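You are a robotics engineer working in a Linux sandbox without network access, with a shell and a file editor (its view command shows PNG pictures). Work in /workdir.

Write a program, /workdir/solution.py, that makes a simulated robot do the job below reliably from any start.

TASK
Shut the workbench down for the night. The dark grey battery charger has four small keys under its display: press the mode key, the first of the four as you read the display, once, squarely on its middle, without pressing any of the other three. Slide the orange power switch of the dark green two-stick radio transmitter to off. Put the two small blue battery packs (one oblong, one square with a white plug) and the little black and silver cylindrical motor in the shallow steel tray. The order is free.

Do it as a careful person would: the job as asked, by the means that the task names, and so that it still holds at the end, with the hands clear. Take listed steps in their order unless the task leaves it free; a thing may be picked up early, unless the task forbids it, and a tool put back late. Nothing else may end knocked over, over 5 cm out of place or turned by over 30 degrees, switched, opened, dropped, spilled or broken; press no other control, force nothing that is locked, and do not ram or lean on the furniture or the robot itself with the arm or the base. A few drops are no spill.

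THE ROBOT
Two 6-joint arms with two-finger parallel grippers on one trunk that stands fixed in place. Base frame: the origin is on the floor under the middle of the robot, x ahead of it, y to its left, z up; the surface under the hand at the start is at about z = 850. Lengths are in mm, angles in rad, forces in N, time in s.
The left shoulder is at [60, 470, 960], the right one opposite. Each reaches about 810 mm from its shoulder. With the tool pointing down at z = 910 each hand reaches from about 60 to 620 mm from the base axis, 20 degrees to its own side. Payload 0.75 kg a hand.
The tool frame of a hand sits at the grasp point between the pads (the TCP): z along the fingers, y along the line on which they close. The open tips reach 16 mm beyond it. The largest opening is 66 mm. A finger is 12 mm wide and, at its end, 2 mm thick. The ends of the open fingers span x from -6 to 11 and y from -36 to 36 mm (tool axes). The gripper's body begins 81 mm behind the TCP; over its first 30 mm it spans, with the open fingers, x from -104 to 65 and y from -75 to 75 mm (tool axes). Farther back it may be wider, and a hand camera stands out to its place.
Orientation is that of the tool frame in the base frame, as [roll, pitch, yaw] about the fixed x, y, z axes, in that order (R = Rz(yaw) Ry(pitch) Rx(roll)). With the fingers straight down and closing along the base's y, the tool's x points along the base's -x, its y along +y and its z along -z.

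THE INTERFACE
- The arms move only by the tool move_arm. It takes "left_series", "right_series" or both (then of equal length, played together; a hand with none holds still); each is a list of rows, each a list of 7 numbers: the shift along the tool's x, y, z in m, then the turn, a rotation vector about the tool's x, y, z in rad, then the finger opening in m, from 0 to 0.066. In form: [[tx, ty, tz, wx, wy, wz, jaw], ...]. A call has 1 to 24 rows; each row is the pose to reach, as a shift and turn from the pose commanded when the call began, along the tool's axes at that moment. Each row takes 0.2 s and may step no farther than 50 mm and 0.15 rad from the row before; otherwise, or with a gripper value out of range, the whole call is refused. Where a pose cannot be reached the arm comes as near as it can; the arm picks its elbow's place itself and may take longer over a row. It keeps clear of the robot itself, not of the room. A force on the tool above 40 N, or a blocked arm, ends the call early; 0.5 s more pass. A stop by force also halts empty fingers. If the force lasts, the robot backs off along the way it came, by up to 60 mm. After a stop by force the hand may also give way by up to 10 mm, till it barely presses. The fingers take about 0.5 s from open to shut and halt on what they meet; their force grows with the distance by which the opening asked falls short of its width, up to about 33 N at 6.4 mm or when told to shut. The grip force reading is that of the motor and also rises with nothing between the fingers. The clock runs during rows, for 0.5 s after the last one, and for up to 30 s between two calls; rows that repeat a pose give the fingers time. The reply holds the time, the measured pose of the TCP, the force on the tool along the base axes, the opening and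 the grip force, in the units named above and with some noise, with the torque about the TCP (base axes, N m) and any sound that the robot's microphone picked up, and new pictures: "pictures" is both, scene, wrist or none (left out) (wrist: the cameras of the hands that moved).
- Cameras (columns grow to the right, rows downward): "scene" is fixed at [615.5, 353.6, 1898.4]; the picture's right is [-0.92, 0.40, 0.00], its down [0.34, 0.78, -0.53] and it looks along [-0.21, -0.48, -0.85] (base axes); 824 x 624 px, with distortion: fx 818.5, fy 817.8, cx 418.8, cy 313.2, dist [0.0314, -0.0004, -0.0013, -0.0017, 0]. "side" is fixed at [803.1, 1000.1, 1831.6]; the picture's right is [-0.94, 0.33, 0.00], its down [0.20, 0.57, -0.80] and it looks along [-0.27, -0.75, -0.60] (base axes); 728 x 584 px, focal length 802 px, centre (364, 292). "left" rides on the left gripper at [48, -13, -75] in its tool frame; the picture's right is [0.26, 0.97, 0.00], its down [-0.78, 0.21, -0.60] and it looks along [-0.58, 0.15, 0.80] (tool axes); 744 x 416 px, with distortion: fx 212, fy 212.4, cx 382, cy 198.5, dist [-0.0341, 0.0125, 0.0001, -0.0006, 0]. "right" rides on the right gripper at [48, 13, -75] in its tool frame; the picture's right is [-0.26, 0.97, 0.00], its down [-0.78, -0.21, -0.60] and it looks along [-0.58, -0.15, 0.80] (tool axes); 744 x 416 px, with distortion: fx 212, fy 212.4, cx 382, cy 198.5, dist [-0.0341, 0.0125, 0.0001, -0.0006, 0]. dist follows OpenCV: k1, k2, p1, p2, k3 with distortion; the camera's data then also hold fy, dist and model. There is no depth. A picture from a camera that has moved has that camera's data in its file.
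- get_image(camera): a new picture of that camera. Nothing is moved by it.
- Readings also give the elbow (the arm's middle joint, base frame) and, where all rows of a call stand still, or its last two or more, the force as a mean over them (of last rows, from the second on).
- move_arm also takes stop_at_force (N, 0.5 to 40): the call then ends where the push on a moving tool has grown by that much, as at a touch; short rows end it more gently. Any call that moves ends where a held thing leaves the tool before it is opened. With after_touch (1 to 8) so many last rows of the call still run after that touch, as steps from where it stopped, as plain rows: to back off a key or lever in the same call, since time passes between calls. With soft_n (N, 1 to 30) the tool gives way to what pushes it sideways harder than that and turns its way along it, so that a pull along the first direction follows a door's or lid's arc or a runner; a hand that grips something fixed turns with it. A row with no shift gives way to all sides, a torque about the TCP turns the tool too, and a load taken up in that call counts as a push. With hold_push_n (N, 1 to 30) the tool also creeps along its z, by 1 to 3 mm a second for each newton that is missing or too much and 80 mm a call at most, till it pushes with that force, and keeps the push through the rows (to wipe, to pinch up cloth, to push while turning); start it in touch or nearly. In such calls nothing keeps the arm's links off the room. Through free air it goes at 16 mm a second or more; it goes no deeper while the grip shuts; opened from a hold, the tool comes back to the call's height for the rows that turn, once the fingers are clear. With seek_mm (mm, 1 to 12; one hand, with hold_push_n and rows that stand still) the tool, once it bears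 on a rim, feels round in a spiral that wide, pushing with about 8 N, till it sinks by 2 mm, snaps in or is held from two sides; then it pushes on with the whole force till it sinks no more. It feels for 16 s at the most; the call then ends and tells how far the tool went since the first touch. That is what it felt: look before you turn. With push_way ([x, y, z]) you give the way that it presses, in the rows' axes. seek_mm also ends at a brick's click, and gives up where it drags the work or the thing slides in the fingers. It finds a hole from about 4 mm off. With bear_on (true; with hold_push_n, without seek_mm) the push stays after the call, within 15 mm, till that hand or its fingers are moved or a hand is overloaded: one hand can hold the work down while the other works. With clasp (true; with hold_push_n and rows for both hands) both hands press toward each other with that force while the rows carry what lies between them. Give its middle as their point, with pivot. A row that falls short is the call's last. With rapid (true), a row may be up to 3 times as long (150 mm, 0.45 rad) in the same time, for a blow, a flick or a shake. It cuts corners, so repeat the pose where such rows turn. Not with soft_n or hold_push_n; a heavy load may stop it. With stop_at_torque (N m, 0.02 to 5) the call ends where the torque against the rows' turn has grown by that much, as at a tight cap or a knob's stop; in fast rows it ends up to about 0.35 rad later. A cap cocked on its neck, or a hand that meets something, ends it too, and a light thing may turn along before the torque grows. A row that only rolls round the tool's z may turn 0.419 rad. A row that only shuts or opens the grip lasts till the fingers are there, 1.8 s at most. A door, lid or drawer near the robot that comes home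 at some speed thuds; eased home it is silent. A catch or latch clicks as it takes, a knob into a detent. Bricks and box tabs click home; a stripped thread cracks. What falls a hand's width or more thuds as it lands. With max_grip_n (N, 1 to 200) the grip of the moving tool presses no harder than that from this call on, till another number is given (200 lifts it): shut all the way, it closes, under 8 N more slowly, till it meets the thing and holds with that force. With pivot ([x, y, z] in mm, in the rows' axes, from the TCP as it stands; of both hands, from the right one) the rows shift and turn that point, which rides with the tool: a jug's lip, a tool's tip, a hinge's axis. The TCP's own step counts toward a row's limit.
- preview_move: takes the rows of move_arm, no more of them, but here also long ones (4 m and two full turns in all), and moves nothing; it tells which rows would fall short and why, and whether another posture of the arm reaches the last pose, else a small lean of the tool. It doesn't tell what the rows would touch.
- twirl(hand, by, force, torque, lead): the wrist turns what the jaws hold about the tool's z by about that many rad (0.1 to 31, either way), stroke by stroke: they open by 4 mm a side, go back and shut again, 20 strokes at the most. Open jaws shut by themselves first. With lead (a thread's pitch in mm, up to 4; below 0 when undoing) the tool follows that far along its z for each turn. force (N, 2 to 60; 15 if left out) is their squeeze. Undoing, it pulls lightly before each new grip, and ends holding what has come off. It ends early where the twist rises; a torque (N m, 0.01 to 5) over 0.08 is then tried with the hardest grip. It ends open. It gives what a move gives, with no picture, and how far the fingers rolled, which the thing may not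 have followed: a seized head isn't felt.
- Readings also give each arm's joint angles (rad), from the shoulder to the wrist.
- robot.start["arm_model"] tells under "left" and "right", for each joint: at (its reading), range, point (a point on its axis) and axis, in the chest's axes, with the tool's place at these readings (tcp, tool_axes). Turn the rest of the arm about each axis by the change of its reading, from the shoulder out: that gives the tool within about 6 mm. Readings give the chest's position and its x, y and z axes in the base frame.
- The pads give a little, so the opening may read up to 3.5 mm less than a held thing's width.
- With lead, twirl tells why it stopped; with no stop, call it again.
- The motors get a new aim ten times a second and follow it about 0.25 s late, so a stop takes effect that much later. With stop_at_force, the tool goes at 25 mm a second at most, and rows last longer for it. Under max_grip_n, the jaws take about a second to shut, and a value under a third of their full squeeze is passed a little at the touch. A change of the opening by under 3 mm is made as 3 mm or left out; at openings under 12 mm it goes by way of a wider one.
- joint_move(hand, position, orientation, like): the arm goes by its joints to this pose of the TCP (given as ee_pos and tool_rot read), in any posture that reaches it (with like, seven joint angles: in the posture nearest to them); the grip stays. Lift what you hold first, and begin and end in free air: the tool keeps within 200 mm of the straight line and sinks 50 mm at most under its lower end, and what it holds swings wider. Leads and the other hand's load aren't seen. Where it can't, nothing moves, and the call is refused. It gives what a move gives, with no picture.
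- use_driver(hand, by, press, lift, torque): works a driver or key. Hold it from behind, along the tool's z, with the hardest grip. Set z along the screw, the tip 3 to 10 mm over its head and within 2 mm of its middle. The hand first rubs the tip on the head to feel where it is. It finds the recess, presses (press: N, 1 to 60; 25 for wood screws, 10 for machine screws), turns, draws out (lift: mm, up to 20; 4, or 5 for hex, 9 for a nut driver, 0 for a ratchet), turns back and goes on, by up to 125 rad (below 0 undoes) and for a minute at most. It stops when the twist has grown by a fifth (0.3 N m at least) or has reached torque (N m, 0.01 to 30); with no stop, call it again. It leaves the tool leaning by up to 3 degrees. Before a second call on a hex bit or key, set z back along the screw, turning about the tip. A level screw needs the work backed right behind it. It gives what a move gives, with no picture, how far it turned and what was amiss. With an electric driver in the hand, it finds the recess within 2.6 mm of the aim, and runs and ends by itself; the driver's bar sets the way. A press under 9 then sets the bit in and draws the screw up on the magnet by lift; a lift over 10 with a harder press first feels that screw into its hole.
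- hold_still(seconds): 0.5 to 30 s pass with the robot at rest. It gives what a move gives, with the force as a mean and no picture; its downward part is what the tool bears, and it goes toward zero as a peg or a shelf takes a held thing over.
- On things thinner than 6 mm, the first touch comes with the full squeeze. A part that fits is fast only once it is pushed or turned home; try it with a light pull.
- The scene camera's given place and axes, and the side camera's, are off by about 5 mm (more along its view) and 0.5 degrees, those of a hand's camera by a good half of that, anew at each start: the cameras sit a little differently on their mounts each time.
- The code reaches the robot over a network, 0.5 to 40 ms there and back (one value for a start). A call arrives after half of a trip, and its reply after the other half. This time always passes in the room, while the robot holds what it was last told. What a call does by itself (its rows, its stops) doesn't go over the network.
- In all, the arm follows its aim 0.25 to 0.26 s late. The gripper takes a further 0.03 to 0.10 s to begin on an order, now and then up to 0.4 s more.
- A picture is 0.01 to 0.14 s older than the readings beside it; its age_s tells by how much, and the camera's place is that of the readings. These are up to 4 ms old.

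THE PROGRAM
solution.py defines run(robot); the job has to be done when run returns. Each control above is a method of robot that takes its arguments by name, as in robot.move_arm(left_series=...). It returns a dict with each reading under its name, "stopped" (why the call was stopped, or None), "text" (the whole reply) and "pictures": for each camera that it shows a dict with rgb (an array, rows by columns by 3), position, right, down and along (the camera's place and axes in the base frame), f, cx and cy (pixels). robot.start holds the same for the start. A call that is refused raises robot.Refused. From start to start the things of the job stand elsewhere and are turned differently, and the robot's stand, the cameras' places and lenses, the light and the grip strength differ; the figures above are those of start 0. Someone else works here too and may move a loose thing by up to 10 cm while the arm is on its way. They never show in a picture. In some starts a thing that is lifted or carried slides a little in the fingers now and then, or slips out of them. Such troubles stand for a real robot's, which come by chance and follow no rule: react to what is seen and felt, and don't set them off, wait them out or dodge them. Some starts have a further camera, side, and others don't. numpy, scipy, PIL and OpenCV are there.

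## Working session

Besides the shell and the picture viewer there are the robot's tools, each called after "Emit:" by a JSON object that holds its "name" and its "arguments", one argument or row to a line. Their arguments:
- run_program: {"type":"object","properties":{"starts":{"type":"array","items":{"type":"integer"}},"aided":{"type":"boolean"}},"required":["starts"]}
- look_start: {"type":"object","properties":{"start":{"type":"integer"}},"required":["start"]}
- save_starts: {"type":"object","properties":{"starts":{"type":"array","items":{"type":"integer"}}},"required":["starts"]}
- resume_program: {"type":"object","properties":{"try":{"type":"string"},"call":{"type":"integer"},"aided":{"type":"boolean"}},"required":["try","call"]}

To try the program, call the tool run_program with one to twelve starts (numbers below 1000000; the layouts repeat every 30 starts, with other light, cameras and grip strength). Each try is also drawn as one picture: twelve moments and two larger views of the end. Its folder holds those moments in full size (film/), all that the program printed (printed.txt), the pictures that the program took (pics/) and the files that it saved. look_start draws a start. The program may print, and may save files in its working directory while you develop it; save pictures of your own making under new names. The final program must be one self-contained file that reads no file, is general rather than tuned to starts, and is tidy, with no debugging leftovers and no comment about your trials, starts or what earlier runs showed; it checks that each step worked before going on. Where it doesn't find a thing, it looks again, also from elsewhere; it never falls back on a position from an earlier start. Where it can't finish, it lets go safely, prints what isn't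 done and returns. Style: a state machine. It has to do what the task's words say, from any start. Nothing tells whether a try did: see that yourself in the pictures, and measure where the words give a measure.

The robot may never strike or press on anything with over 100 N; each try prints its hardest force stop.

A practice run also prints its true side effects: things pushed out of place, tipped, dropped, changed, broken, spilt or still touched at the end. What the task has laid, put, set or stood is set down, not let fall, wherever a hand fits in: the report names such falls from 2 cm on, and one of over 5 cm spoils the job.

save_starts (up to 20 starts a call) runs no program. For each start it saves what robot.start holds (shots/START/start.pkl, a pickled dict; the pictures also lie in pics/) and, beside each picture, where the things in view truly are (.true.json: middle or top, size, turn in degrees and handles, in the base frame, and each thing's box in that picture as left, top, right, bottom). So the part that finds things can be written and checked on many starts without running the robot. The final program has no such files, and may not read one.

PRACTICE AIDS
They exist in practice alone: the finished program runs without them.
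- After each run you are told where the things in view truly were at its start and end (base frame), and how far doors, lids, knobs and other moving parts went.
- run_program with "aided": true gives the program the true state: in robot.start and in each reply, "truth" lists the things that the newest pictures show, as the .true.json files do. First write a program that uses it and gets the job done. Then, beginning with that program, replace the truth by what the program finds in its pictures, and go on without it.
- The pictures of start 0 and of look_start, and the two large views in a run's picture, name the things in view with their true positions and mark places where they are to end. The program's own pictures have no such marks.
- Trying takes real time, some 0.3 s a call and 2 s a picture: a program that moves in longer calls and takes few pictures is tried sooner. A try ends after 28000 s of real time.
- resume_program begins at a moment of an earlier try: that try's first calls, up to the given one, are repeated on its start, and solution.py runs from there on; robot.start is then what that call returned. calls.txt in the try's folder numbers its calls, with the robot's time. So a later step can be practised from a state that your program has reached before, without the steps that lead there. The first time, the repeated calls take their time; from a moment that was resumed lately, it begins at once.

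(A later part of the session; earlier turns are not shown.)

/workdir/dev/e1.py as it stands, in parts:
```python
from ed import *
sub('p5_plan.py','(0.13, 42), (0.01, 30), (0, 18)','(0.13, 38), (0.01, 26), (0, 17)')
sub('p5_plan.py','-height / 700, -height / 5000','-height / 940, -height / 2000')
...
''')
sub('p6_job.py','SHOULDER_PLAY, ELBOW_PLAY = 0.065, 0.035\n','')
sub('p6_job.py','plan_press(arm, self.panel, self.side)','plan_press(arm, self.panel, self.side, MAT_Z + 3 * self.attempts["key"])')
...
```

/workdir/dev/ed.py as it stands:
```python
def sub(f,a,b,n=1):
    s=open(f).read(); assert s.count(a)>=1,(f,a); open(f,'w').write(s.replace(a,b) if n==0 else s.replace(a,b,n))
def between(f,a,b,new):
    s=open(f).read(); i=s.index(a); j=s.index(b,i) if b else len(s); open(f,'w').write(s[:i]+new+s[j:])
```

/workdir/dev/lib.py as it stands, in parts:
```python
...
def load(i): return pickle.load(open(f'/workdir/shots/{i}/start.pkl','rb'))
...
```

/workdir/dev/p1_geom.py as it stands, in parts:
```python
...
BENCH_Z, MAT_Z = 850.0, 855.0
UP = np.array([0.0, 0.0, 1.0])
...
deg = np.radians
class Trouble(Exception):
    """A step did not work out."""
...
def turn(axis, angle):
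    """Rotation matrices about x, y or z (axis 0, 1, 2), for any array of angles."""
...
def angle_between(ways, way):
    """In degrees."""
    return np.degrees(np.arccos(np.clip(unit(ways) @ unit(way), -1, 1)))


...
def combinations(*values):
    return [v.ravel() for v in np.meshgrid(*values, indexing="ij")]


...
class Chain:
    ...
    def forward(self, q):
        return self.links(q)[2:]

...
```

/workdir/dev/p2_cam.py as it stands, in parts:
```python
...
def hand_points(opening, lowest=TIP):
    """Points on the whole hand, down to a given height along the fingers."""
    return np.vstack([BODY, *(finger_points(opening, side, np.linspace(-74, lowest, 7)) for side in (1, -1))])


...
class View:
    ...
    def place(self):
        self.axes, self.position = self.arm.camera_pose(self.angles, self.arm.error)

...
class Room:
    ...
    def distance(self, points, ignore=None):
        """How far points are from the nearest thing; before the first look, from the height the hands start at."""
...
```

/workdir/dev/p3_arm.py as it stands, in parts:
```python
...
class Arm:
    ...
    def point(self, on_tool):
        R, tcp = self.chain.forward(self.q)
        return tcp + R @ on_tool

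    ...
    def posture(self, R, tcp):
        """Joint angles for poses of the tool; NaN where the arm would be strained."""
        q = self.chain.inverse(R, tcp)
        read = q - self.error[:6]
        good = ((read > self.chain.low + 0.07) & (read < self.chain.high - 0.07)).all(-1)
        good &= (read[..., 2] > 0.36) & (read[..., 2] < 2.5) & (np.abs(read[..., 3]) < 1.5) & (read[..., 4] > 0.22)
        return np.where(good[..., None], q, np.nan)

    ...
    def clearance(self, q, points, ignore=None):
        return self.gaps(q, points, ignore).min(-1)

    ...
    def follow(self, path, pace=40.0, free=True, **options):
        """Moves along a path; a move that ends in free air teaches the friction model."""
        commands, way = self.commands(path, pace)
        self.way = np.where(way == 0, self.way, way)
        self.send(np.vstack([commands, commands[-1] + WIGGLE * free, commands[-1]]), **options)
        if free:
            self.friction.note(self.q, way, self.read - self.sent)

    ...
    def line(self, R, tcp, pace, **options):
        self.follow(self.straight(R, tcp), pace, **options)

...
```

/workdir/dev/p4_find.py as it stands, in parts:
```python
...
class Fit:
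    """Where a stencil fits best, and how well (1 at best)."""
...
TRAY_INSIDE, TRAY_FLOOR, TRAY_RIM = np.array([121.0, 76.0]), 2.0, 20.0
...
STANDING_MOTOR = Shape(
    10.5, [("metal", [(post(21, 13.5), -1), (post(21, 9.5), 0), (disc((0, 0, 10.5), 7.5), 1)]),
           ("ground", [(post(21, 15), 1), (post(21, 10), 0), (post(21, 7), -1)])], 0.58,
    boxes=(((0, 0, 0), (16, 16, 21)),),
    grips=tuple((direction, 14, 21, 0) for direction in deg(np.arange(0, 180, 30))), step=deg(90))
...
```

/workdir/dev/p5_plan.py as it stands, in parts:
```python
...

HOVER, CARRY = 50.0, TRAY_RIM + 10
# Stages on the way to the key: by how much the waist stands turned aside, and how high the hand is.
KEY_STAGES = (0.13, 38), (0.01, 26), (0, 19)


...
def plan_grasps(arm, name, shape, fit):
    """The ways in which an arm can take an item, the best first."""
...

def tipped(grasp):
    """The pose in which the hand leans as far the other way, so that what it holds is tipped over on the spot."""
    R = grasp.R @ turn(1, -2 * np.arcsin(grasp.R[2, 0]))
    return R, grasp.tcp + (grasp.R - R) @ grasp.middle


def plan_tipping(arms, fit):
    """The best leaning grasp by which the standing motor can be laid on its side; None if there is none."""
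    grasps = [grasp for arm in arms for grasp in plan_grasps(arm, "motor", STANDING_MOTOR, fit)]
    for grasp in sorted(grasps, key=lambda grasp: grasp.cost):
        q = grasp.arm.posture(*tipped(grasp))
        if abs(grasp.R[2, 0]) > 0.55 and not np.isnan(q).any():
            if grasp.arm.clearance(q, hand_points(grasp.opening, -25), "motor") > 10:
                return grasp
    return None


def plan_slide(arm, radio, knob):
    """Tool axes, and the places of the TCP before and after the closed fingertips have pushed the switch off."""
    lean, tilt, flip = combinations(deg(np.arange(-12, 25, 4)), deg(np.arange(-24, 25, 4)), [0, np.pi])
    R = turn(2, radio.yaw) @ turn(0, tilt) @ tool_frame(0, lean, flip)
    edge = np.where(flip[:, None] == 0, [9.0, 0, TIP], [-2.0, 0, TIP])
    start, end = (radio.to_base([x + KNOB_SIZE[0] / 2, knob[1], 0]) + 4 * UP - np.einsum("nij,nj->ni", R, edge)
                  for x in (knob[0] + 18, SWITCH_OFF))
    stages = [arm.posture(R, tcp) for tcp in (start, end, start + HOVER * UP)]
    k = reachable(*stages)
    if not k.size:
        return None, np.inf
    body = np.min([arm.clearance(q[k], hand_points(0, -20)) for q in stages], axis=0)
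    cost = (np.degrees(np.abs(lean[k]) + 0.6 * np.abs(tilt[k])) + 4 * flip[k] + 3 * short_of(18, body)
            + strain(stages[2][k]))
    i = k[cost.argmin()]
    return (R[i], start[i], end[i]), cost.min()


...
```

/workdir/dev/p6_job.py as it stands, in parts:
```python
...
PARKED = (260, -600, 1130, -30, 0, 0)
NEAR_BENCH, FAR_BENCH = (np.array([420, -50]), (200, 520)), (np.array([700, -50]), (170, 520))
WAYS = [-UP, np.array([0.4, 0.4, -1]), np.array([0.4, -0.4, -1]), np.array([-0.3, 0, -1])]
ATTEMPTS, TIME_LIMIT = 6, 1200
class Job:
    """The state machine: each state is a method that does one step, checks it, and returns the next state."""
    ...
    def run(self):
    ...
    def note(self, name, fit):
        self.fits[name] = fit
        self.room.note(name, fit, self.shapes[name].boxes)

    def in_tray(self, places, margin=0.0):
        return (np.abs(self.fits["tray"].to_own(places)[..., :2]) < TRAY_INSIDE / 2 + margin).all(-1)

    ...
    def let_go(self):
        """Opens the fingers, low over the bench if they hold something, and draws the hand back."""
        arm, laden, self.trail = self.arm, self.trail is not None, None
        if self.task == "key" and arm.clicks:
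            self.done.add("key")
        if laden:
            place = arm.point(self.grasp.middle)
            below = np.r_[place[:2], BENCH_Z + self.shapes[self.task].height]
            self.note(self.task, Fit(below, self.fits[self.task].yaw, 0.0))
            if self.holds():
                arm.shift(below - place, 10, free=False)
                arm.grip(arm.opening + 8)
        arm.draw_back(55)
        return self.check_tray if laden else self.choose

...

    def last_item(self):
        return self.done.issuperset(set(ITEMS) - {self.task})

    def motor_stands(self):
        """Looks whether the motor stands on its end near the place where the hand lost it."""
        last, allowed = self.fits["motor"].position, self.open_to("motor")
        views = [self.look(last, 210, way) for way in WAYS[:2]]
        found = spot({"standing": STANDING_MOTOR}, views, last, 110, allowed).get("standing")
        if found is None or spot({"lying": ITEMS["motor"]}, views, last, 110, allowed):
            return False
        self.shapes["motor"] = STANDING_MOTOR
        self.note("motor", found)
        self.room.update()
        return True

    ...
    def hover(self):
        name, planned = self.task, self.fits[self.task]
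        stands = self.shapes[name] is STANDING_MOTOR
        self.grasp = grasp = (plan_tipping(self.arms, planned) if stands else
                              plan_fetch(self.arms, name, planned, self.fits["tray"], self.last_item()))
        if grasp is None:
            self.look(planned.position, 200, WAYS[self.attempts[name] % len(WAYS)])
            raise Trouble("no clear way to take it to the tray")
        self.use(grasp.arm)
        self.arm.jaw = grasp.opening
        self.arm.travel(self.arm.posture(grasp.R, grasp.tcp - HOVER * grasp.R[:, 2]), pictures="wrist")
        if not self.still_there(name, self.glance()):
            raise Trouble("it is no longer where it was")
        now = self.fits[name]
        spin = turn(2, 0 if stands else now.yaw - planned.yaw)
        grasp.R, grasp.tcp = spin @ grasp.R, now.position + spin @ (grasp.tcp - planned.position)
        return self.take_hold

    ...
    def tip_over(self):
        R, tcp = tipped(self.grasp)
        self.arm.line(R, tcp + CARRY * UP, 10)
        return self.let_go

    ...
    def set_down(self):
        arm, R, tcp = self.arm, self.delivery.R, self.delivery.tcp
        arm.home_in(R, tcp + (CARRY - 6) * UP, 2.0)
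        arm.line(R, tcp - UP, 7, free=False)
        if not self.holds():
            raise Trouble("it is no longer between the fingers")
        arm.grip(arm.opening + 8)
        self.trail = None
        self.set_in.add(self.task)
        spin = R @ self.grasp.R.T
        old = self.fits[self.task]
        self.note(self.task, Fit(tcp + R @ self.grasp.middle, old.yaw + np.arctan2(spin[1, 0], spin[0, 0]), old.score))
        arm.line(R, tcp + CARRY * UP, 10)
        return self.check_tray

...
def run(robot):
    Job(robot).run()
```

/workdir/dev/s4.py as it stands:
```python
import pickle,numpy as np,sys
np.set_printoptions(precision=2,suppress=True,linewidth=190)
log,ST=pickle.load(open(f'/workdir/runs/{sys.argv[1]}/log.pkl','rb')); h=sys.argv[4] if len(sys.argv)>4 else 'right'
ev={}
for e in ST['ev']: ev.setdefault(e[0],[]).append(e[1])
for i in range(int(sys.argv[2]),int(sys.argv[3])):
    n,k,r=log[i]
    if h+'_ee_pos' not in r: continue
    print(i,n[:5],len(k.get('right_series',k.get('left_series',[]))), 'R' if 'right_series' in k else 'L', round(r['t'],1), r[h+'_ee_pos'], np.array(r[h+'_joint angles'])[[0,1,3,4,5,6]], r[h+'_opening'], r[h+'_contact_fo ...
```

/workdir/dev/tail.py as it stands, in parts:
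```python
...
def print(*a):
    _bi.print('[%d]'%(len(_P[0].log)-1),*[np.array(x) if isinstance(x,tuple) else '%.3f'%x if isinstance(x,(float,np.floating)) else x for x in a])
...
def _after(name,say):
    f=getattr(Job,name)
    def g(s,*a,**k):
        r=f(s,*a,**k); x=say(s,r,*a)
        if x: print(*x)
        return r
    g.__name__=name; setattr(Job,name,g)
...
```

View /workdir/dev/out/z.png

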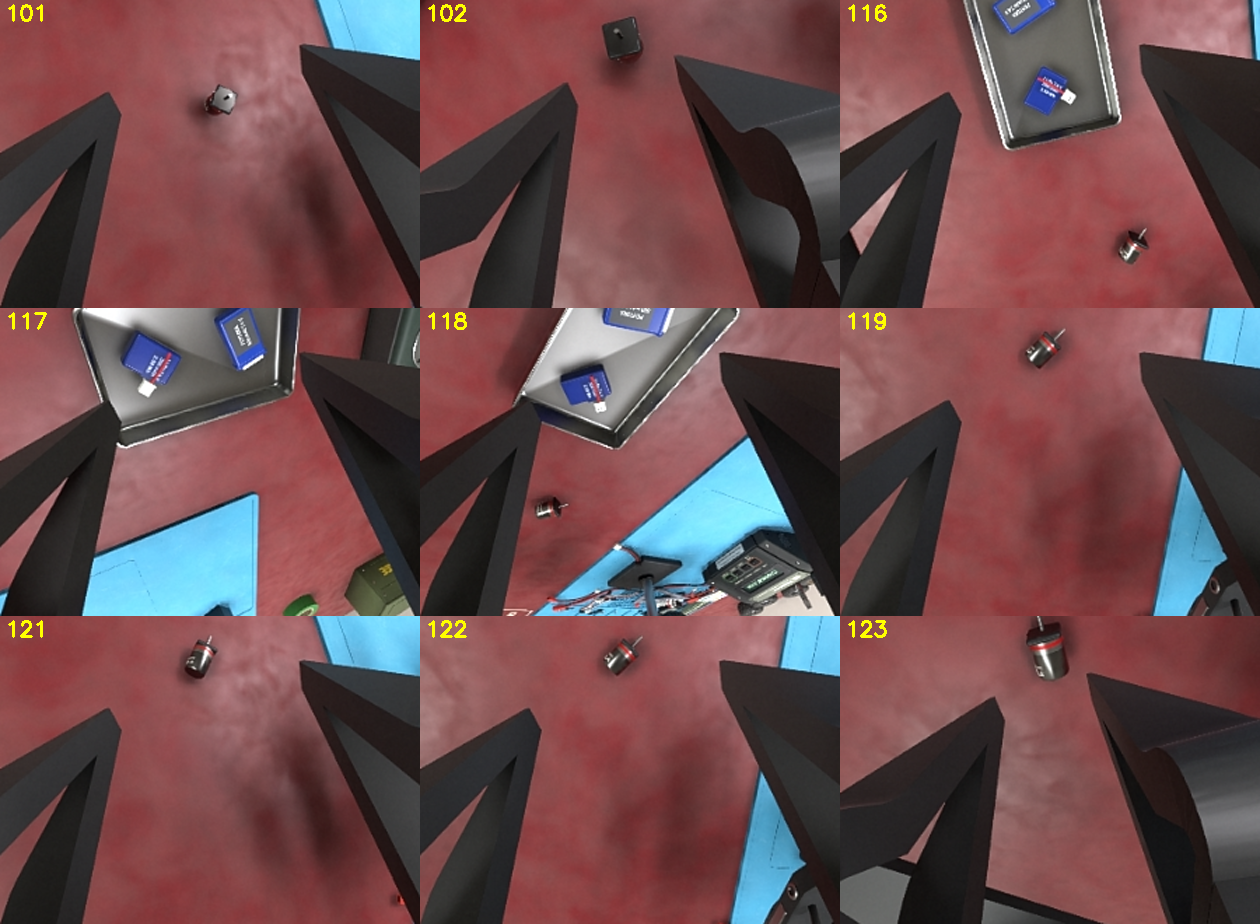

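```bash
cd /workdir/dev; mkdir -p old/v76; cp p[1-6]_*.py old/v76/; cat > z2.py <<'E'
from ed import *
sub('p5_plan.py','''    """The best leaning grasp by which the standing motor can be laid on its side; None if there is none."""
    grasps = [grasp for arm in arms for grasp in plan_grasps(arm, "motor", STANDING_MOTOR, fit)]
    for grasp in sorted(grasps, key=lambda grasp: grasp.cost):
        q = grasp.arm.posture(*tipped(grasp))
        if abs(grasp.R[2, 0]) > 0.55 and not np.isnan(q).any():
            if grasp.arm.clearance(q, hand_points(grasp.opening, -25), "motor") > 10:
                return grasp
    return None
''','''    """The best leaning grasp by which the standing motor can be laid on its side; None if there is none.

    If it can be, the shaft is laid the way it pointed before, so that the same side comes to lie on top.
    """
    def cost(grasp):
        shaft = tipped(grasp)[0] @ grasp.R[2]
        return grasp.cost + 3 * angle_between(shaft[:2], turn(2, fit.yaw)[:2, 0])

    grasps = [grasp for arm in arms for grasp in plan_grasps(arm, "motor", STANDING_MOTOR, fit)]
    for grasp in sorted((grasp for grasp in grasps if abs(grasp.R[2, 0]) > 0.55), key=cost):
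        q = grasp.arm.posture(*tipped(grasp))
        if not np.isnan(q).any() and grasp.arm.clearance(q, hand_points(grasp.opening, -25), "motor") > 10:
            return grasp
    return None
''')
E
python z2.py; cat > z3.py <<'E'
import sys,pickle,glob,os,time
for f in sorted(glob.glob('/workdir/dev/p[0-9]_*.py')): exec(compile(open(f).read(),f,'exec'))
np.set_printoptions(precision=1,suppress=True); Fit.__repr__=lambda f:'%s %.1f %.3f'%(f.position,np.degrees(f.yaw),f.score)
log,ST=pickle.load(open(f'/workdir/runs/{sys.argv[1]}/log.pkl','rb'))
class Rb:
    start=log[0][2]; i=0
    class Refused(Exception): pass
    def __getattr__(s,n):
        def f(**kw):
            Rb.i+=1
            if Rb.i>=len(log) or log[Rb.i][0]!=n or log[Rb.i][1].get('pictures')!=kw.get('pictures'): raise SystemExit('diverged at %d'%Rb.i)
            return log[Rb.i][2]
        return f
class Halt(Exception): pass
oh=Job.hover
def hover(s):
    if s.task=='motor': raise Halt
    return oh(s)
Job.hover=hover
j=Job(Rb())
try: j.run()
except Halt: pass
print(Rb.i,j.fits)
rng=np.random.default_rng(0)
m,t=j.fits['motor'].position,j.fits['tray'].position
out=[]
for n in range(int(sys.argv[2])):
    while True:
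        p=np.array([rng.uniform(300,530),t[1]+rng.uniform(-230,60),860.5])
        if not j.in_tray(p,25) and j.room.distance(p[None]+[0,0,5],'motor')[0]>25: break
    fit=Fit(p,rng.uniform(-np.pi,np.pi),1)
    t0=time.time(); g=plan_tipping(j.arms,fit)
    if g is None: print(fit,'none'); out.append(999); continue
    a=angle_between((tipped(g)[0]@g.R[2])[:2],turn(2,fit.yaw)[:2,0]); out.append(a)
    if a>25: print(fit,g.arm.side,'off %.0f cost %.0f  %.1fs'%(a,g.cost,time.time()-t0))
print(np.sort(out).round())
E
ls ../runs/071*/log.pkl ../runs/069*/log.pkl; python z3.py 071_start116 40
```

```text
../runs/069_start102/log.pkl
../runs/071_start116/log.pkl
../runs/071_start117/log.pkl
../runs/071_start118/log.pkl
../runs/071_start119/log.pkl
../runs/071_start139/log.pkl
../runs/071_start92/log.pkl
54 {'tray': [ 421.5 -168.5  860. ] 89.2 0.863, 'transmitter': [437.   61.  888.5] -0.8 0.404, 'square pack': [ 417.  -137.5  855.5] 141.0 0.801, 'oblong pack': [ 415.5 -199.5  855. ] -6.0 0.883, 'motor': [ 274.  -381.5  857.5] 309.0 0.621}
[ 446.5 -320.3  860.5] -165.2 1.000 right off 64 cost 63  0.4s
[ 498.5 -241.5  860.5] -72.1 1.000 none
[ 441.5 -287.2  860.5] 179.0 1.000 right off 60 cost 62  0.5s
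[ 525.6 -199.7  860.5] 54.2 1.000 none
[ 458.3 -285.7  860.5] -131.4 1.000 right off 37 cost 85  0.5s
[ 514.8 -294.7  860.5] 25.8 1.000 none
[ 491.5 -170.2  860.5] -93.8 1.000 right off 30 cost 85  0.5s
[ 501.6 -381.5  860.5] -59.0 1.000 none
[ 522.6 -394.2  860.5] 130.9 1.000 none
[ 525.7 -120.9  860.5] -126.4 1.000 none
[ 523.7 -140.4  860.5] 116.1 1.000 none
[ 512.4 -321.3  860.5] 14.0 1.000 none
[ 513.7 -379.3  860.5] 122.9 1.000 none
[ 522.2 -235.5  860.5] -86.8 1.000 none
[ 490.9 -395.6  860.5] -48.6 1.000 none
[  0.   0.   0.   0.   0.   0.   0.   0.   0.   0.   0.   0.   0.   0.
   0.   0.   4.   4.   4.   4.   4.   4.   4.   7.  23.  30.  37.  60.
  64. 999. 999. 999. 999. 999. 999. 999. 999. 999. 999. 999.]
```

```bash
cd /workdir/dev; cat > z2.py <<'E'
from ed import *
between('p5_plan.py','def tipped(grasp):','def plan_slide(','''def tipping_path(grasp):
    """The path on which a leaning hand comes to lean the other way and so tips over what it holds, or None.

    The hand also turns about the vertical if it needs to.
    """
    share = np.linspace(0, 1, 20)
    for spin, angle in zip(*combinations(deg([0, 30, -30, 60, -60, 90, -90, 120, -120, 150, -150]), deg([66, 54]))):
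        R = turn(2, share * spin) @ grasp.R @ turn(1, -np.sign(grasp.R[2, 0]) * share * angle)
        tcp = grasp.tcp + (grasp.R - R) @ grasp.middle
        path = np.vstack([grasp.arm.posture(R, tcp + CARRY * UP), grasp.arm.posture(R[-1], tcp[-1])])
        if not np.isnan(path).any() and np.abs(np.diff(path, axis=0)).max() < 0.5:
            if grasp.arm.clearance(path, hand_points(grasp.opening, -25), "motor").min() > 10:
                return path[:-1]
    return None


def plan_tipping(arms, fit):
    """The best leaning grasp by which the standing motor can be laid on its side; None if there is none.

    If it can be, the shaft is laid the way it pointed before, so that the same side comes to lie on top.
    """
    def cost(grasp):
        return grasp.cost + 3 * angle_between(grasp.R[2, 0] * grasp.R[:2, 0], turn(2, fit.yaw)[:2, 0])

    grasps = [grasp for arm in arms for grasp in plan_grasps(arm, "motor", STANDING_MOTOR, fit)
              if abs(grasp.R[2, 0]) > 0.15]
    return next((grasp for grasp in sorted(grasps, key=cost) if tipping_path(grasp) is not None), None)


''')
sub('p6_job.py','''            place = arm.point(self.grasp.middle)
            below = np.r_[place[:2], BENCH_Z + self.shapes[self.task].height]
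            self.note(self.task, Fit(below, self.fits[self.task].yaw, 0.0))
''','''            place = arm.point(self.grasp.middle)
            below = np.r_[place[:2], BENCH_Z + self.shapes[self.task].height]
            self.note(self.task, Fit(below, self.held_yaw(), 0.0))
''')
sub('p6_job.py','''    def last_item(self):''','''    def held_yaw(self):
        """The way the item points, now that it has turned with the hand."""
        then, now = (np.arctan2(R[1, 1], R[0, 1]) for R in (self.grasp.R, self.arm.chain.forward(self.arm.q)[0]))
        return self.fits[self.task].yaw + now - then

    def last_item(self):''')
sub('p6_job.py','''        spin = R @ self.grasp.R.T
        old = self.fits[self.task]
        self.note(self.task, Fit(tcp + R @ self.grasp.middle, old.yaw + np.arctan2(spin[1, 0], spin[0, 0]), old.score))
''','''        self.note(self.task, Fit(tcp + R @ self.grasp.middle, self.held_yaw(), self.fits[self.task].score))
''')
sub('p6_job.py','''        self.note("motor", found)
''','''        self.note("motor", Fit(found.position, self.fits["motor"].yaw, found.score))
''')
sub('p6_job.py','''        spin = turn(2, 0 if stands else now.yaw - planned.yaw)
''','''        if stands:
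            now.yaw = planned.yaw  # it looks alike from all sides
        spin = turn(2, now.yaw - planned.yaw)
''')
sub('p6_job.py','''        R, tcp = tipped(self.grasp)
        self.arm.line(R, tcp + CARRY * UP, 10)
''','''        path = tipping_path(self.grasp)
        if path is None:
            raise Trouble("there is no room to lay it down")
        self.trail = np.vstack([self.trail, path])
        self.arm.follow(path, 10)
''')
sub('z3.py','''(tipped(g)[0]@g.R[2])[:2]''','''g.R[2,0]*g.R[:2,0]''')
sub('z3.py','''if a>25: print(fit,g.arm.side,''','''P=tipping_path(g); Re=g.arm.chain.forward(P[-1])[0]
    if a>25 or time.time()-t0>2: print(fit,g.arm.side,'lean %.0f -> %.0f'%(np.degrees(np.arcsin(g.R[2,0])),np.degrees(np.arcsin(Re[2,0]))),''')
E
python z2.py; python z3.py 071_start116 40
```

```text
54 {'tray': [ 421.5 -168.5  860. ] 89.2 0.863, 'transmitter': [437.   61.  888.5] -0.8 0.404, 'square pack': [ 417.  -137.5  855.5] 141.0 0.801, 'oblong pack': [ 415.5 -199.5  855. ] -6.0 0.883, 'motor': [ 274.  -381.5  857.5] 309.0 0.621}
[ 446.5 -320.3  860.5] -165.2 1.000 right lean -12 -> 42 off 29 cost 62  0.4s
[ 498.5 -241.5  860.5] -72.1 1.000 right lean -35 -> 18 off 7 cost 69  2.4s
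[ 441.5 -287.2  860.5] 179.0 1.000 right lean 12 -> -42 off 29 cost 42  0.6s
[ 458.3 -285.7  860.5] -131.4 1.000 right lean 24 -> -41 off 26 cost 64  1.6s
[ 514.8 -294.7  860.5] 25.8 1.000 none
[ 501.6 -381.5  860.5] -59.0 1.000 none
[ 522.6 -394.2  860.5] 130.9 1.000 none
[ 525.7 -120.9  860.5] -126.4 1.000 right lean 12 -> -41 off 58 cost 56  0.4s
[ 512.4 -321.3  860.5] 14.0 1.000 none
[ 513.7 -379.3  860.5] 122.9 1.000 none
[ 522.2 -235.5  860.5] -86.8 1.000 none
[ 490.9 -395.6  860.5] -48.6 1.000 none
[  0.   0.   0.   0.   0.   0.   0.   0.   0.   0.   0.   0.   0.   0.
   0.   0.   0.   0.   0.   0.   0.   0.   0.   0.   1.   2.   3.   7.
  23.  26.  29.  29.  58. 999. 999. 999. 999. 999. 999. 999.]
```

```bash
cd /workdir/dev; cat > z2.py <<'E'
from ed import *
between('p5_plan.py','def tipping_path(grasp):','def plan_tipping(','''def tipping_path(grasp):
    """The path on which a leaning hand comes to lean the other way and so tips over what it holds, or None.

    Where it needs to, the hand also turns about the vertical and comes nearer to the robot.
    """
    arm, share = grasp.arm, np.linspace(0, 1, 20)
    spins = deg([0, 30, -30, 60, -60, 90, -90, 120, -120, 150, -150])
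    for nearer, spin, angle in zip(*combinations([0, 70], spins, deg([66, 54]))):
        R = turn(2, share * spin) @ grasp.R @ turn(1, -np.sign(grasp.R[2, 0]) * share ** 2 * angle)
        tcp = grasp.tcp + (grasp.R - R) @ grasp.middle - share[:, None] * [nearer, 0, 0]
        path = np.vstack([arm.posture(R, tcp + CARRY * UP), arm.posture(R[-1], tcp[-1])])
        if np.isnan(path).any() or np.abs(np.diff(path, axis=0)).max() > 0.5:
            continue
        if arm.room.distance(tcp[-1:], "motor")[0] > 25:
            gaps = arm.clearance(path, hand_points(grasp.opening, -25), "motor")
            if gaps.min() > min(10, gaps[0] - 1):
                return path[:-1]
    return None


''')
sub('z3.py',"if g is None: print(fit,'none')","if g is None: print(fit,'none',time.time()-t0,[len(plan_grasps(a,'motor',STANDING_MOTOR,fit)) for a in j.arms])")
E
python z2.py; python z3.py 071_start116 40
```

```text
54 {'tray': [ 421.5 -168.5  860. ] 89.2 0.863, 'transmitter': [437.   61.  888.5] -0.8 0.404, 'square pack': [ 417.  -137.5  855.5] 141.0 0.801, 'oblong pack': [ 415.5 -199.5  855. ] -6.0 0.883, 'motor': [ 274.  -381.5  857.5] 309.0 0.621}
[ 446.5 -320.3  860.5] -165.2 1.000 right lean 12 -> -54 off 29 cost 61  0.4s
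[ 498.5 -241.5  860.5] -72.1 1.000 right lean -29 -> 24 off 6 cost 63  2.4s
[ 501.6 -381.5  860.5] -59.0 1.000 right lean 36 -> -18 off 26 cost 42  0.4s
[ 525.7 -120.9  860.5] -126.4 1.000 right lean 18 -> -35 off 57 cost 67  0.4s
[ 522.2 -235.5  860.5] -86.8 1.000 none 9.500454425811768 [346, 0]
[  0.   0.   0.   0.   0.   0.   0.   0.   0.   0.   0.   0.   0.   0.
   0.   0.   0.   0.   0.   0.   0.   0.   0.   0.   0.   1.   2.   2.
   2.   3.   4.   6.   6.  23.  23.  23.  26.  29.  57. 999.]
```

```bash
cd /workdir/dev; cat > z2.py <<'E'
from ed import *
between('p5_plan.py','def tipping_path(grasp):','def plan_tipping(','''def tipping_path(grasp):
    """The path on which a leaning hand comes to lean the other way and so tips over what it holds, or None.

    Where it needs to, the hand also turns about the vertical and moves toward the middle of the near bench.
    """
    arm, share = grasp.arm, np.linspace(0, 1, 20)
    inward = np.clip(NEAR_BENCH[0][0] - grasp.tcp[0], -70, 70)
    spins = deg([0, 30, -30, 60, -60, 90, -90, 120, -120, 150, -150])
    for shift, spin, angle in zip(*combinations([0, inward], spins, deg([66, 54]))):
        R = turn(2, share * spin) @ grasp.R @ turn(1, -np.sign(grasp.R[2, 0]) * share ** 2 * angle)
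        tcp = grasp.tcp + (grasp.R - R) @ grasp.middle + share[:, None] * [shift, 0, 0]
        path = np.vstack([arm.posture(R, tcp + CARRY * UP), arm.posture(R[-1], tcp[-1])])
        if np.isnan(path).any() or np.abs(np.diff(path, axis=0)).max() > 0.5 or abs(R[-1, 2, 0]) > 0.7:
            continue
        if arm.room.distance(tcp[-1:], "motor")[0] > 25:
            gaps = arm.clearance(path, hand_points(grasp.opening, -25), "motor")
            if gaps.min() > min(10, gaps[0] - 1):
                return path[:-1]
    return None


''')
sub('p6_job.py','''NEAR_BENCH, FAR_BENCH = (np.array([420, -50]), (200, 520)), (np.array([700, -50]), (170, 520))
''','')
sub('p5_plan.py','''HOVER, CARRY = 50.0, TRAY_RIM + 10
''','''HOVER, CARRY = 50.0, TRAY_RIM + 10
# The middles of the bench's near and far parts, and how far they reach along x and y.
NEAR_BENCH, FAR_BENCH = (np.array([420, -50]), (200, 520)), (np.array([700, -50]), (170, 520))
''')
open('tail.py','a').write('''_after('hover',lambda s,r:s.shapes[s.task] is STANDING_MOTOR and ('tipping',s.fits['motor'],'lean',np.degrees(np.arcsin(s.grasp.R[2,0])),'toward',np.degrees(np.arctan2(*(s.grasp.R[2,0]*s.grasp.R[1::-1,0])))))
_after('find_item',lambda s,r:s.task=='motor' and ('motor',s.fits['motor']))
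_after('let_go',lambda s,r:('let go',s.fits.get(s.task),np.degrees(np.arcsin(s.arm.chain.forward(s.arm.q)[0][2,0]))))
''')
E
python z2.py; python z3.py 071_start116 40; ./mk
```

```text
54 {'tray': [ 421.5 -168.5  860. ] 89.2 0.863, 'transmitter': [437.   61.  888.5] -0.8 0.404, 'square pack': [ 417.  -137.5  855.5] 141.0 0.801, 'oblong pack': [ 415.5 -199.5  855. ] -6.0 0.883, 'motor': [ 274.  -381.5  857.5] 309.0 0.621}
[ 446.5 -320.3  860.5] -165.2 1.000 right lean 12 -> -42 off 29 cost 61  0.4s
[ 498.5 -241.5  860.5] -72.1 1.000 right lean -29 -> 24 off 6 cost 63  2.4s
[ 501.6 -381.5  860.5] -59.0 1.000 right lean 36 -> -18 off 26 cost 42  0.4s
[ 525.7 -120.9  860.5] -126.4 1.000 right lean 18 -> -35 off 57 cost 67  0.4s
[ 522.2 -235.5  860.5] -86.8 1.000 none 9.744680404663086 [346, 0]
[  0.   0.   0.   0.   0.   0.   0.   0.   0.   0.   0.   0.   0.   0.
   0.   0.   0.   0.   0.   0.   0.   0.   0.   0.   0.   1.   2.   2.
   2.   3.   4.   6.   6.  23.  23.  23.  26.  29.  57. 999.]
```

Emit:
{"name": "run_program", "arguments": {
  "starts": [4509,102]
}}

```text
start 4509: the program ran to its end; ended at 414 s after 138 calls; force stops 0; side effects: parts tray was pushed out of place; picture: runs/077_start4509/film.png
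truly, at the start (base frame, mm): charger mode key middle [758.0, -212.0, 883.0], slid to -0.0 (shut 0.0, open 1.0); radio power switch middle [406.0, 176.0, 892.0], slid to 10.0 (shut 0.0, open 10.0); flat battery pack middle [320.0, -51.0, 856.0], turned -176.0 degrees; steel parts tray top [420.0, -54.0, 852.0], turned -90.0 degrees; small battery pack middle [263.0, -54.0, 855.0], turned -57.0 degrees; brushless motor middle [465.0, -276.0, 858.0], turned -155.0 degrees; charger minus key middle [761.0, -230.0, 883.0], slid to -0.0 (shut 0.0, open 1.0); charger plus key middle [764.0, -248.0, 883.0], slid to -0.0 (shut 0.0, open 1.0); charger start key middle [766.0, -266.0, 883.0], slid to -0.0 (shut 0.0, open 1.0); steering stick middle [434.0, 130.0, 913.0], turned to 0.0 degrees (shut 0.0, open 25.0); throttle stick middle [434.0, 222.0, 913.0], turned to -0.0 degrees (shut 0.0, open 25.0); radio transmitter middle [434.0, 176.0, 869.0], turned -90.0 degrees; steel parts tray middle [420.0, -54.0, 860.0], turned -90.0 degrees; cleaning brush middle [580.0, 246.0, 867.0], turned -10.0 degrees
truly, at the end (base frame, mm): charger mode key middle [758.0, -212.0, 883.0], slid to -0.0 (shut 0.0, open 1.0); radio power switch middle [394.0, 176.0, 892.0], slid to -0.0 (shut 0.0, open 10.0); flat battery pack middle [409.0, -30.0, 858.0], turned -139.0 degrees; steel parts tray top [408.0, 5.0, 852.0], turned -86.0 degrees; small battery pack middle [400.0, 33.0, 857.0], turned -156.0 degrees; brushless motor middle [423.0, 6.0, 860.0], turned -42.0 degrees; charger minus key middle [761.0, -230.0, 883.0], slid to -0.0 (shut 0.0, open 1.0); charger plus key middle [764.0, -248.0, 883.0], slid to -0.0 (shut 0.0, open 1.0); charger start key middle [766.0, -266.0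, 883.0], slid to -0.0 (shut 0.0, open 1.0); front left wheel middle [581.0, -382.0, 938.0], turned to -0.0 degrees (shut 0.0, open 360.0); steering tie rod middle [566.0, -333.0, 957.0], turned to -0.0 degrees (shut 0.0, open 30.0); steering servo arm middle [573.0, -334.0, 962.0], turned to 0.0 degrees (shut 0.0, open 30.0); charge lead socket middle [594.0, -484.0, 857.0], turned 49.0 degrees
truly, parts that move: charger mode key slides from 0 (shut) to 1 (open) mm: -0 at the start, -0 to 1.2 on the way, -0 at the end; radio power switch slides from 0 (shut) to 10 (open) mm: 10 at the start, -0 to 10 on the way, -0 at the end; charger minus key slides from 0 (shut) to 1 (open) mm: -0 at the start, -0 to -0 on the way, -0 at the end; charger plus key slides from 0 (shut) to 1 (open) mm: -0 at the start, -0 to -0 on the way, -0 at the end; charger start key slides from 0 (shut) to 1 (open) mm: -0 at the start, -0 to -0 on the way, -0 at the end; steering stick turns from 0 (shut) to 25 (open) degrees: 0 at the start, 0 to 0 on the way, 0 at the end; throttle stick turns from 0 (shut) to 25 (open) degrees: -0 at the start, -0 to -0 on the way, 0 at the end; front left wheel turns from 0 (shut) to 360 (open) degrees: -0 at the start, -0 to -0 on the way, -0 at the end
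[36] square pack: the fingers closed to 0 mm
[37] let go [318.5 -47.5 855.5] 4 0.80 0.606
[67] motor [ 464.  -277.5  857.5] 296 0.49
[74] motor: the tray is no longer where it was
[79] let go [ 468.2 -281.9  857.5] 297 0.00 -18.354
[85] in tray obl 0.88 squ 0.83
[90] motor [ 468.7 -279.9  857.5] 300 0.49
[101] in tray obl 0.89 mot 0.63 squ 0.82
[104] knob [-28.2   0.2]
[117] knob [-38.   0.]
[130] panel [ 760.  -214.   881.4] 8 0.42
[130] aim [ 0.1  0.5 16.9] [ 51 -30  45 -96  74 -54]
[131] heard: click
[131] press [ 1.2  0.7 -0.6]
[136] in tray obl 0.89 mot 0.64 squ 0.81
[138] The workbench is shut down.
[138] cpu 79 mem 531

start 102: the program ran to its end; ended at 345 s after 110 calls; force stops 0; side effects: none; picture: runs/077_start102/film.png
truly, at the start (base frame, mm): charger mode key middle [759.0, -262.0, 883.0], slid to -0.0 (shut 0.0, open 1.0); radio power switch middle [457.0, 180.0, 892.0], slid to 10.0 (shut 0.0, open 10.0); flat battery pack middle [349.0, -56.0, 856.0], turned 25.0 degrees; steel parts tray top [471.0, -50.0, 852.0], turned -90.0 degrees; small battery pack middle [331.0, 134.0, 855.0], turned -63.0 degrees; brushless motor middle [380.0, -271.0, 858.0], turned -21.0 degrees; charger minus key middle [761.0, -280.0, 883.0], slid to -0.0 (shut 0.0, open 1.0); charger plus key middle [764.0, -298.0, 883.0], slid to -0.0 (shut 0.0, open 1.0); charger start key middle [766.0, -315.0, 883.0], slid to -0.0 (shut 0.0, open 1.0); steering stick middle [485.0, 134.0, 913.0], turned to 0.0 degrees (shut 0.0, open 25.0); throttle stick middle [485.0, 226.0, 913.0], turned to -0.0 degrees (shut 0.0, open 25.0); radio transmitter middle [485.0, 180.0, 869.0], turned -90.0 degrees; steel parts tray middle [471.0, -50.0, 860.0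], turned -90.0 degrees; front left wheel middle [581.0, -432.0, 938.0], turned to -0.0 degrees (shut 0.0, open 360.0); left steering knuckle middle [581.0, -422.0, 941.0], turned to 0.0 degrees (shut 0.0, open 28.0); charge lead socket middle [594.0, -534.0, 857.0], turned 49.0 degrees
truly, at the end (base frame, mm): charger mode key middle [759.0, -262.0, 883.0], slid to -0.0 (shut 0.0, open 1.0); radio power switch middle [445.0, 180.0, 892.0], slid to -0.0 (shut 0.0, open 10.0); flat battery pack middle [461.0, -79.0, 858.0], turned 86.0 degrees; steel parts tray top [471.0, -50.0, 852.0], turned -90.0 degrees; small battery pack middle [466.0, -20.0, 857.0], turned -62.0 degrees; brushless motor middle [490.0, -50.0, 860.0], turned 114.0 degrees; charger minus key middle [761.0, -280.0, 883.0], slid to -0.0 (shut 0.0, open 1.0); charger plus key middle [764.0, -298.0, 883.0], slid to -0.0 (shut 0.0, open 1.0); charger start key middle [766.0, -315.0, 883.0], slid to -0.0 (shut 0.0, open 1.0); front left wheel middle [581.0, -432.0, 938.0], turned to -0.0 degrees (shut 0.0, open 360.0); left steering knuckle middle [581.0, -422.0, 941.0], turned to 0.0 degrees (shut 0.0, open 28.0); steering tie rod middle [566.0, -382.0, 957.0], turned to -0.0 degrees (shut 0.0, open 30.0); charge lead socket middle [594.0, -534.0, 857.0], turned 49.0 degrees; motor lead middle [593.0, -487.0, 856.0], turned -90.0 degrees
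truly, parts that move: charger mode key slides from 0 (shut) to 1 (open) mm: -0 at the start, -0 to 1.2 on the way, -0 at the end; radio power switch slides from 0 (shut) to 10 (open) mm: 10 at the start, -0 to 10 on the way, -0 at the end; charger minus key slides from 0 (shut) to 1 (open) mm: -0 at the start, -0 to -0 on the way, -0 at the end; charger plus key slides from 0 (shut) to 1 (open) mm: -0 at the start, -0 to -0 on the way, -0 at the end; charger start key slides from 0 (shut) to 1 (open) mm: -0 at the start, -0 to -0 on the way, -0 at the end; steering stick turns from 0 (shut) to 25 (open) degrees: 0 at the start, 0 to 0 on the way, 0 at the end; throttle stick turns from 0 (shut) to 25 (open) degrees: -0 at the start, -0 to -0 on the way, -0 at the end; front left wheel turns from 0 (shut) to 360 (open) degrees: -0 at the start, -0 to -0 on the way, -0 at the end
[64] motor [ 381.5 -268.   857.5] 69 0.56
[77] in tray obl 0.88 mot 0.66 squ 0.83
[80] knob [-28.5   0. ]
[91] knob [-38.2   0.3]
[102] panel [ 761.4 -255.3  881.7] 9 0.30
[102] aim [-0.1  0.1 18.4] [ 46 -36  53 -93  76 -57]
[103] heard: click
[103] press [-1.1 -1.3 -1. ]
[108] in tray obl 0.88 mot 0.64 squ 0.83
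[110] The workbench is shut down.
[110] cpu 69 mem 501
```

```bash
cd /workdir/dev; python s4.py 077_start4509 28 86 | cut -c1-190; cat ev.py
```

```text
28 move_ 15 R 79.4 [430.6, -478.6, 1117.5] [-0.12 -0.1   1.52  0.18  1.5  -1.61] 66.0 [-8.1, 1.7, -4.2]  
29 move_ 16 R 83.6 [562.4, -330.3, 1124.9] [ 0.21  0.1   1.41  0.21  0.91 -2.74] 66.0 [0.8, -1.0, 6.3]  ['check_tray']
30 move_ 12 R 116.5 [397.1, -67.0, 978.9] [ 0.96  0.37  1.38 -0.26  1.07 -2.67] 66.0 [-9.3, -14.4, -2.8]  ['choose', 'find_item']
31 move_ 6 R 119.0 [297.4, -59.1, 970.8] [ 1.17  0.25  1.59 -0.34  1.05 -2.41] 66.0 [6.9, 16.7, 0.2]  ['hover']
32 move_ 19 R 125.0 [317.7, -44.4, 916.6] [ 1.02  0.55  1.26  0.02  1.34 -0.55] 45.9 [-7.9, -11.1, 0.5]  ['take_hold']
33 move_ 5 R 126.9 [319.5, -41.8, 893.7] [ 1.02  0.57  1.29  0.02  1.27 -0.55] 45.9 [1.5, 1.5, 5.2]  
34 move_ 7 R 128.8 [318.2, -44.0, 867.4] [ 1.02  0.59  1.34  0.02  1.2  -0.55] 45.9 [-1.2, -3.9, 4.2]  
35 move_ 4 R 130.3 [318.0, -44.1, 867.0] [ 1.02  0.59  1.34  0.02  1.2  -0.55] 0.0 [-1.3, -3.2, 3.7]  
36 move_ 4 R 131.8 [318.1, -44.0, 866.5] [ 1.02  0.6   1.34  0.02  1.2  -0.55] 45.6 [-2.4, -3.8, 3.8]  ['recover', 'let_go']
37 move_ 8 R 133.9 [317.8, -44.2, 914.3] [ 1.02  0.55  1.25  0.02  1.35 -0.55] 45.6 [0.1, 0.8, -8.8]  ['choose', 'find_item']
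38 move_ 13 R 137.2 [296.7, -35.5, 975.9] [ 1.22  0.57  1.07 -0.38  1.62 -1.55] 65.7 [-3.0, -12.3, -1.3]  
39 move_ 6 R 139.4 [297.9, -108.8, 976.5] [ 1.14  0.4   1.35 -0.33  1.61 -1.3 ] 65.7 [9.0, 19.8, 1.4]  ['hover']
40 move_ 10 R 143.2 [315.9, -122.8, 919.7] [ 0.93  0.32  1.62  0.02  1.2  -0.71] 45.6 [8.7, 11.9, -2.6]  ['take_hold']
41 move_ 5 R 145.0 [316.5, -121.4, 892.8] [ 0.93  0.36  1.65  0.02  1.13 -0.7 ] 45.6 [1.3, -0.4, 5.7]  
42 move_ 7 R 146.9 [316.1, -122.3, 870.2] [ 0.93  0.39  1.69  0.02  1.06 -0.7 ] 45.6 [1.5, 0.0, 6.1]  
43 move_ 4 R 148.5 [316.0, -122.3, 869.7] [ 0.93  0.39  1.69  0.02  1.06 -0.71] 28.8 [2.8, 4.1, 9.6]  
44 move_ 7 R 150.4 [314.5, -122.3, 897.8] [ 0.93  0.35  1.65  0.02  1.14 -0.71] 28.8 [3.6, 5.7, -6.6]  ['carry']
45 move_ 9 R 152.9 [411.8, -82.6, 896.9] [ 0.83  0.66  1.13  0.02  1.36 -1.33] 28.8 [-7.5, -8.3, 1.6]  ['set_down']
46 move_ 4 R 154.4 [411.9, -82.9, 894.8] [ 0.82  0.66  1.13  0.02  1.35 -1.33] 28.8 [-0.8, -0.1, 3.7]  
47 move_ 7 R 156.3 [413.5, -82.8, 871.6] [ 0.82  0.68  1.17  0.02  1.29 -1.33] 28.8 [2.2, 1.7, 7.9]  
48 move_ 4 R 157.8 [412.9, -82.5, 870.8] [ 0.82  0.68  1.17  0.02  1.28 -1.33] 36.9 [1.5, 1.6, 5.3]  
49 move_ 7 R 159.7 [411.9, -82.3, 898.2] [ 0.82  0.66  1.13  0.02  1.36 -1.33] 36.9 [0.2, 0.1, -8.3]  ['check_tray']
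50 move_ 22 R 164.8 [393.8, -51.8, 981.5] [ 1.04  0.57  1.05 -0.39  1.44 -2.02] 66.0 [-7.2, -12.3, -2.3]  ['choose', 'find_item']
51 move_ 8 R 167.7 [237.2, -51.1, 976.8] [ 1.34  0.36  1.41 -0.4   1.42 -1.69] 66.0 [5.5, 21.1, 0.5]  ['hover']
52 move_ 12 R 172.6 [264.1, -56.5, 920.3] [ 1.06  0.38  1.52  0.12  1.19 -1.02] 39.0 [-0.6, 0.9, 6.1]  ['take_hold']
53 move_ 5 R 174.3 [261.1, -53.8, 892.4] [ 1.07  0.42  1.56  0.12  1.11 -1.06] 39.0 [-2.8, -6.4, 2.8]  
54 move_ 6 R 176.1 [261.1, -51.7, 870.8] [ 1.07  0.45  1.58  0.13  1.05 -1.07] 39.0 [1.1, 1.9, 5.9]  
55 move_ 4 R 177.6 [261.1, -51.8, 870.3] [ 1.07  0.45  1.59  0.13  1.05 -1.07] 21.9 [2.7, 3.6, 7.6]  
56 move_ 7 R 179.5 [261.2, -50.7, 900.1] [ 1.07  0.41  1.54  0.12  1.14 -1.05] 21.9 [5.0, 7.4, -6.9]  ['carry']
57 move_ 17 R 183.7 [413.2, -24.4, 898.5] [ 0.91  0.78  0.91 -0.04  1.37  0.67] 21.9 [-15.6, -19.4, -2.5]  ['set_down']
58 move_ 4 R 185.3 [414.2, -24.9, 891.7] [ 0.91  0.79  0.91 -0.04  1.36  0.66] 21.9 [-1.3, -2.6, 2.2]  
59 move_ 4 R 186.6 [413.9, -26.0, 889.2] [ 0.91  0.79  0.92 -0.04  1.36  0.68] 21.9 [7.8, 8.9, -4.0]  
60 move_ 4 R 187.9 [414.9, -24.2, 895.9] [ 0.91  0.78  0.92 -0.04  1.35  0.67] 21.9 [14.6, 19.8, -2.8]  
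61 move_ 7 R 189.8 [415.9, -24.2, 874.8] [ 0.91  0.79  0.96 -0.04  1.29  0.67] 21.9 [1.4, 0.2, 9.7]  
62 move_ 4 R 191.1 [415.3, -24.5, 872.1] [ 0.91  0.8   0.96 -0.04  1.29  0.67] 29.7 [-2.0, -3.7, 4.4]  
63 move_ 7 R 193.1 [414.9, -24.5, 903.1] [ 0.91  0.78  0.89 -0.04  1.38  0.66] 29.7 [-2.0, -3.1, -8.2]  ['check_tray']
64 move_ 9 R 195.5 [416.0, -23.2, 1032.5] [ 0.91  0.56  0.88 -0.04  1.38  0.67] 65.7 [12.3, 15.1, 1.9]  
65 move_ 7 R 197.4 [393.5, -50.7, 951.5] [ 0.91  0.59  1.07 -0.04  1.38  0.66] 65.7 [-3.5, -3.8, 1.9]  
66 move_ 15 R 200.9 [424.7, -79.4, 980.4] [0.7  0.44 1.28 0.36 1.17 1.9 ] 65.7 [9.6, 10.0, -1.8]  ['choose', 'find_item']
67 move_ 10 R 204.5 [446.6, -294.8, 982.2] [0.37 0.   1.9  0.16 0.84 2.54] 65.7 [14.9, 7.3, -0.2]  ['hover']
68 move_ 13 R 208.5 [457.1, -261.4, 916.0] [ 0.61  0.41  1.52 -0.3   1.28  1.91] 31.8 [-13.0, -9.8, -1.3]  ['take_hold']
69 move_ 5 R 210.3 [461.2, -269.3, 893.3] [ 0.59  0.43  1.56 -0.31  1.21  1.92] 31.8 [-1.1, -0.7, 5.4]  
70 move_ 4 R 211.6 [460.5, -270.7, 890.0] [ 0.59  0.43  1.57 -0.31  1.2   1.91] 31.8 [-3.0, -1.5, 2.1]  
71 move_ 6 R 213.3 [464.5, -277.5, 870.4] [ 0.57  0.46  1.6  -0.32  1.14  1.91] 31.8 [1.4, 1.0, 6.0]  
72 move_ 4 R 214.8 [464.8, -278.4, 869.9] [ 0.57  0.46  1.6  -0.32  1.13  1.91] 14.7 [0.5, 1.1, 6.8]  
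73 move_ 7 R 216.8 [462.1, -276.9, 895.5] [ 0.57  0.42  1.57 -0.3   1.22  1.9 ] 14.7 [1.8, -0.2, -7.5]  ['carry']
74 move_ 19 R 221.3 [432.7, -58.0, 901.8] [ 0.81  0.56  1.32  0.07  0.95 -0.1 ] 14.7 [-9.9, -12.7, 1.8]  ['recover']
75 move_ 24 R 226.7 [467.4, -280.2, 878.9] [ 0.57  0.45  1.59 -0.33  1.15  1.9 ] 15.0 [-0.2, 0.7, 11.8]  
76 move_ 2 R 227.6 [467.6, -280.1, 878.5] [ 0.56  0.45  1.59 -0.33  1.15  1.9 ] 14.7 [-0.1, -1.0, 10.4]  ['let_go']
77 move_ 5 R 229.2 [469.9, -282.0, 874.3] [ 0.56  0.45  1.6  -0.33  1.12  1.89] 14.7 [-2.0, -2.9, 10.3]  
78 move_ 4 R 230.7 [468.2, -280.6, 869.0] [ 0.56  0.46  1.61 -0.33  1.12  1.9 ] 22.8 [0.9, 0.5, 5.8]  
79 move_ 8 R 232.8 [465.4, -276.6, 923.8] [ 0.58  0.39  1.53 -0.31  1.27  1.85] 22.8 [-0.2, -0.1, -8.2]  ['check_tray']
80 move_ 10 R 235.4 [417.7, -78.2, 984.1] [0.75 0.36 1.4  0.26 1.02 2.27] 66.0 [10.6, 9.2, -2.3]  
81 move_ 5 R 237.6 [403.9, -21.1, 983.2] [0.85 0.48 1.21 0.21 1.07 2.41] 66.0 [1.0, 0.6, 3.4]  
82 move_ 16 R 242.2 [388.4, -30.2, 955.2] [0.82 0.49 1.29 0.34 1.08 0.61] 66.0 [2.4, 4.0, 5.6]  
83 move_ 15 R 246.2 [352.8, -17.3, 1004.3] [ 1.12  0.51  1.07 -0.36  1.38  2.64] 66.0 [-9.2, -19.5, -7.2]  
84 move_ 8 R 248.3 [365.9, 9.4, 1099.7] [ 1.12  0.49  0.84 -0.36  1.39  2.64] 66.0 [5.7, 10.9, 0.5]  
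85 move_ 10 R 251.1 [370.9, 20.7, 953.7] [ 1.13  0.73  0.87 -0.36  1.38  2.64] 66.0 [-1.1, -3.9, 2.3]  ['choose', 'find_item']
import sys,pickle,numpy as np,cv2
from lib import show,grid
np.set_printoptions(precision=1,suppress=True,linewidth=190)
run=sys.argv[1]; log,ST=pickle.load(open(f'/workdir/runs/{run}/log.pkl','rb'))
if len(sys.argv)==2:
    print(' '.join('%d:%s'%(e[0],e[1]) for e in ST['ev']))
    print('pics',[i for i,(n,k,r) in enumerate(log) if r.get('pictures')])
else:
    ims=[]
    for i in map(int,sys.argv[2:]):
        for s,p in log[i][2]['pictures'].items():
            im=np.array(p['rgb']).copy(); cv2.putText(im,str(i),(5,25),0,0.9,(255,255,0),2); ims.append(cv2.resize(im,None,fx=.7,fy=.7,interpolation=cv2.INTER_AREA))
    show(grid(ims,3))
```

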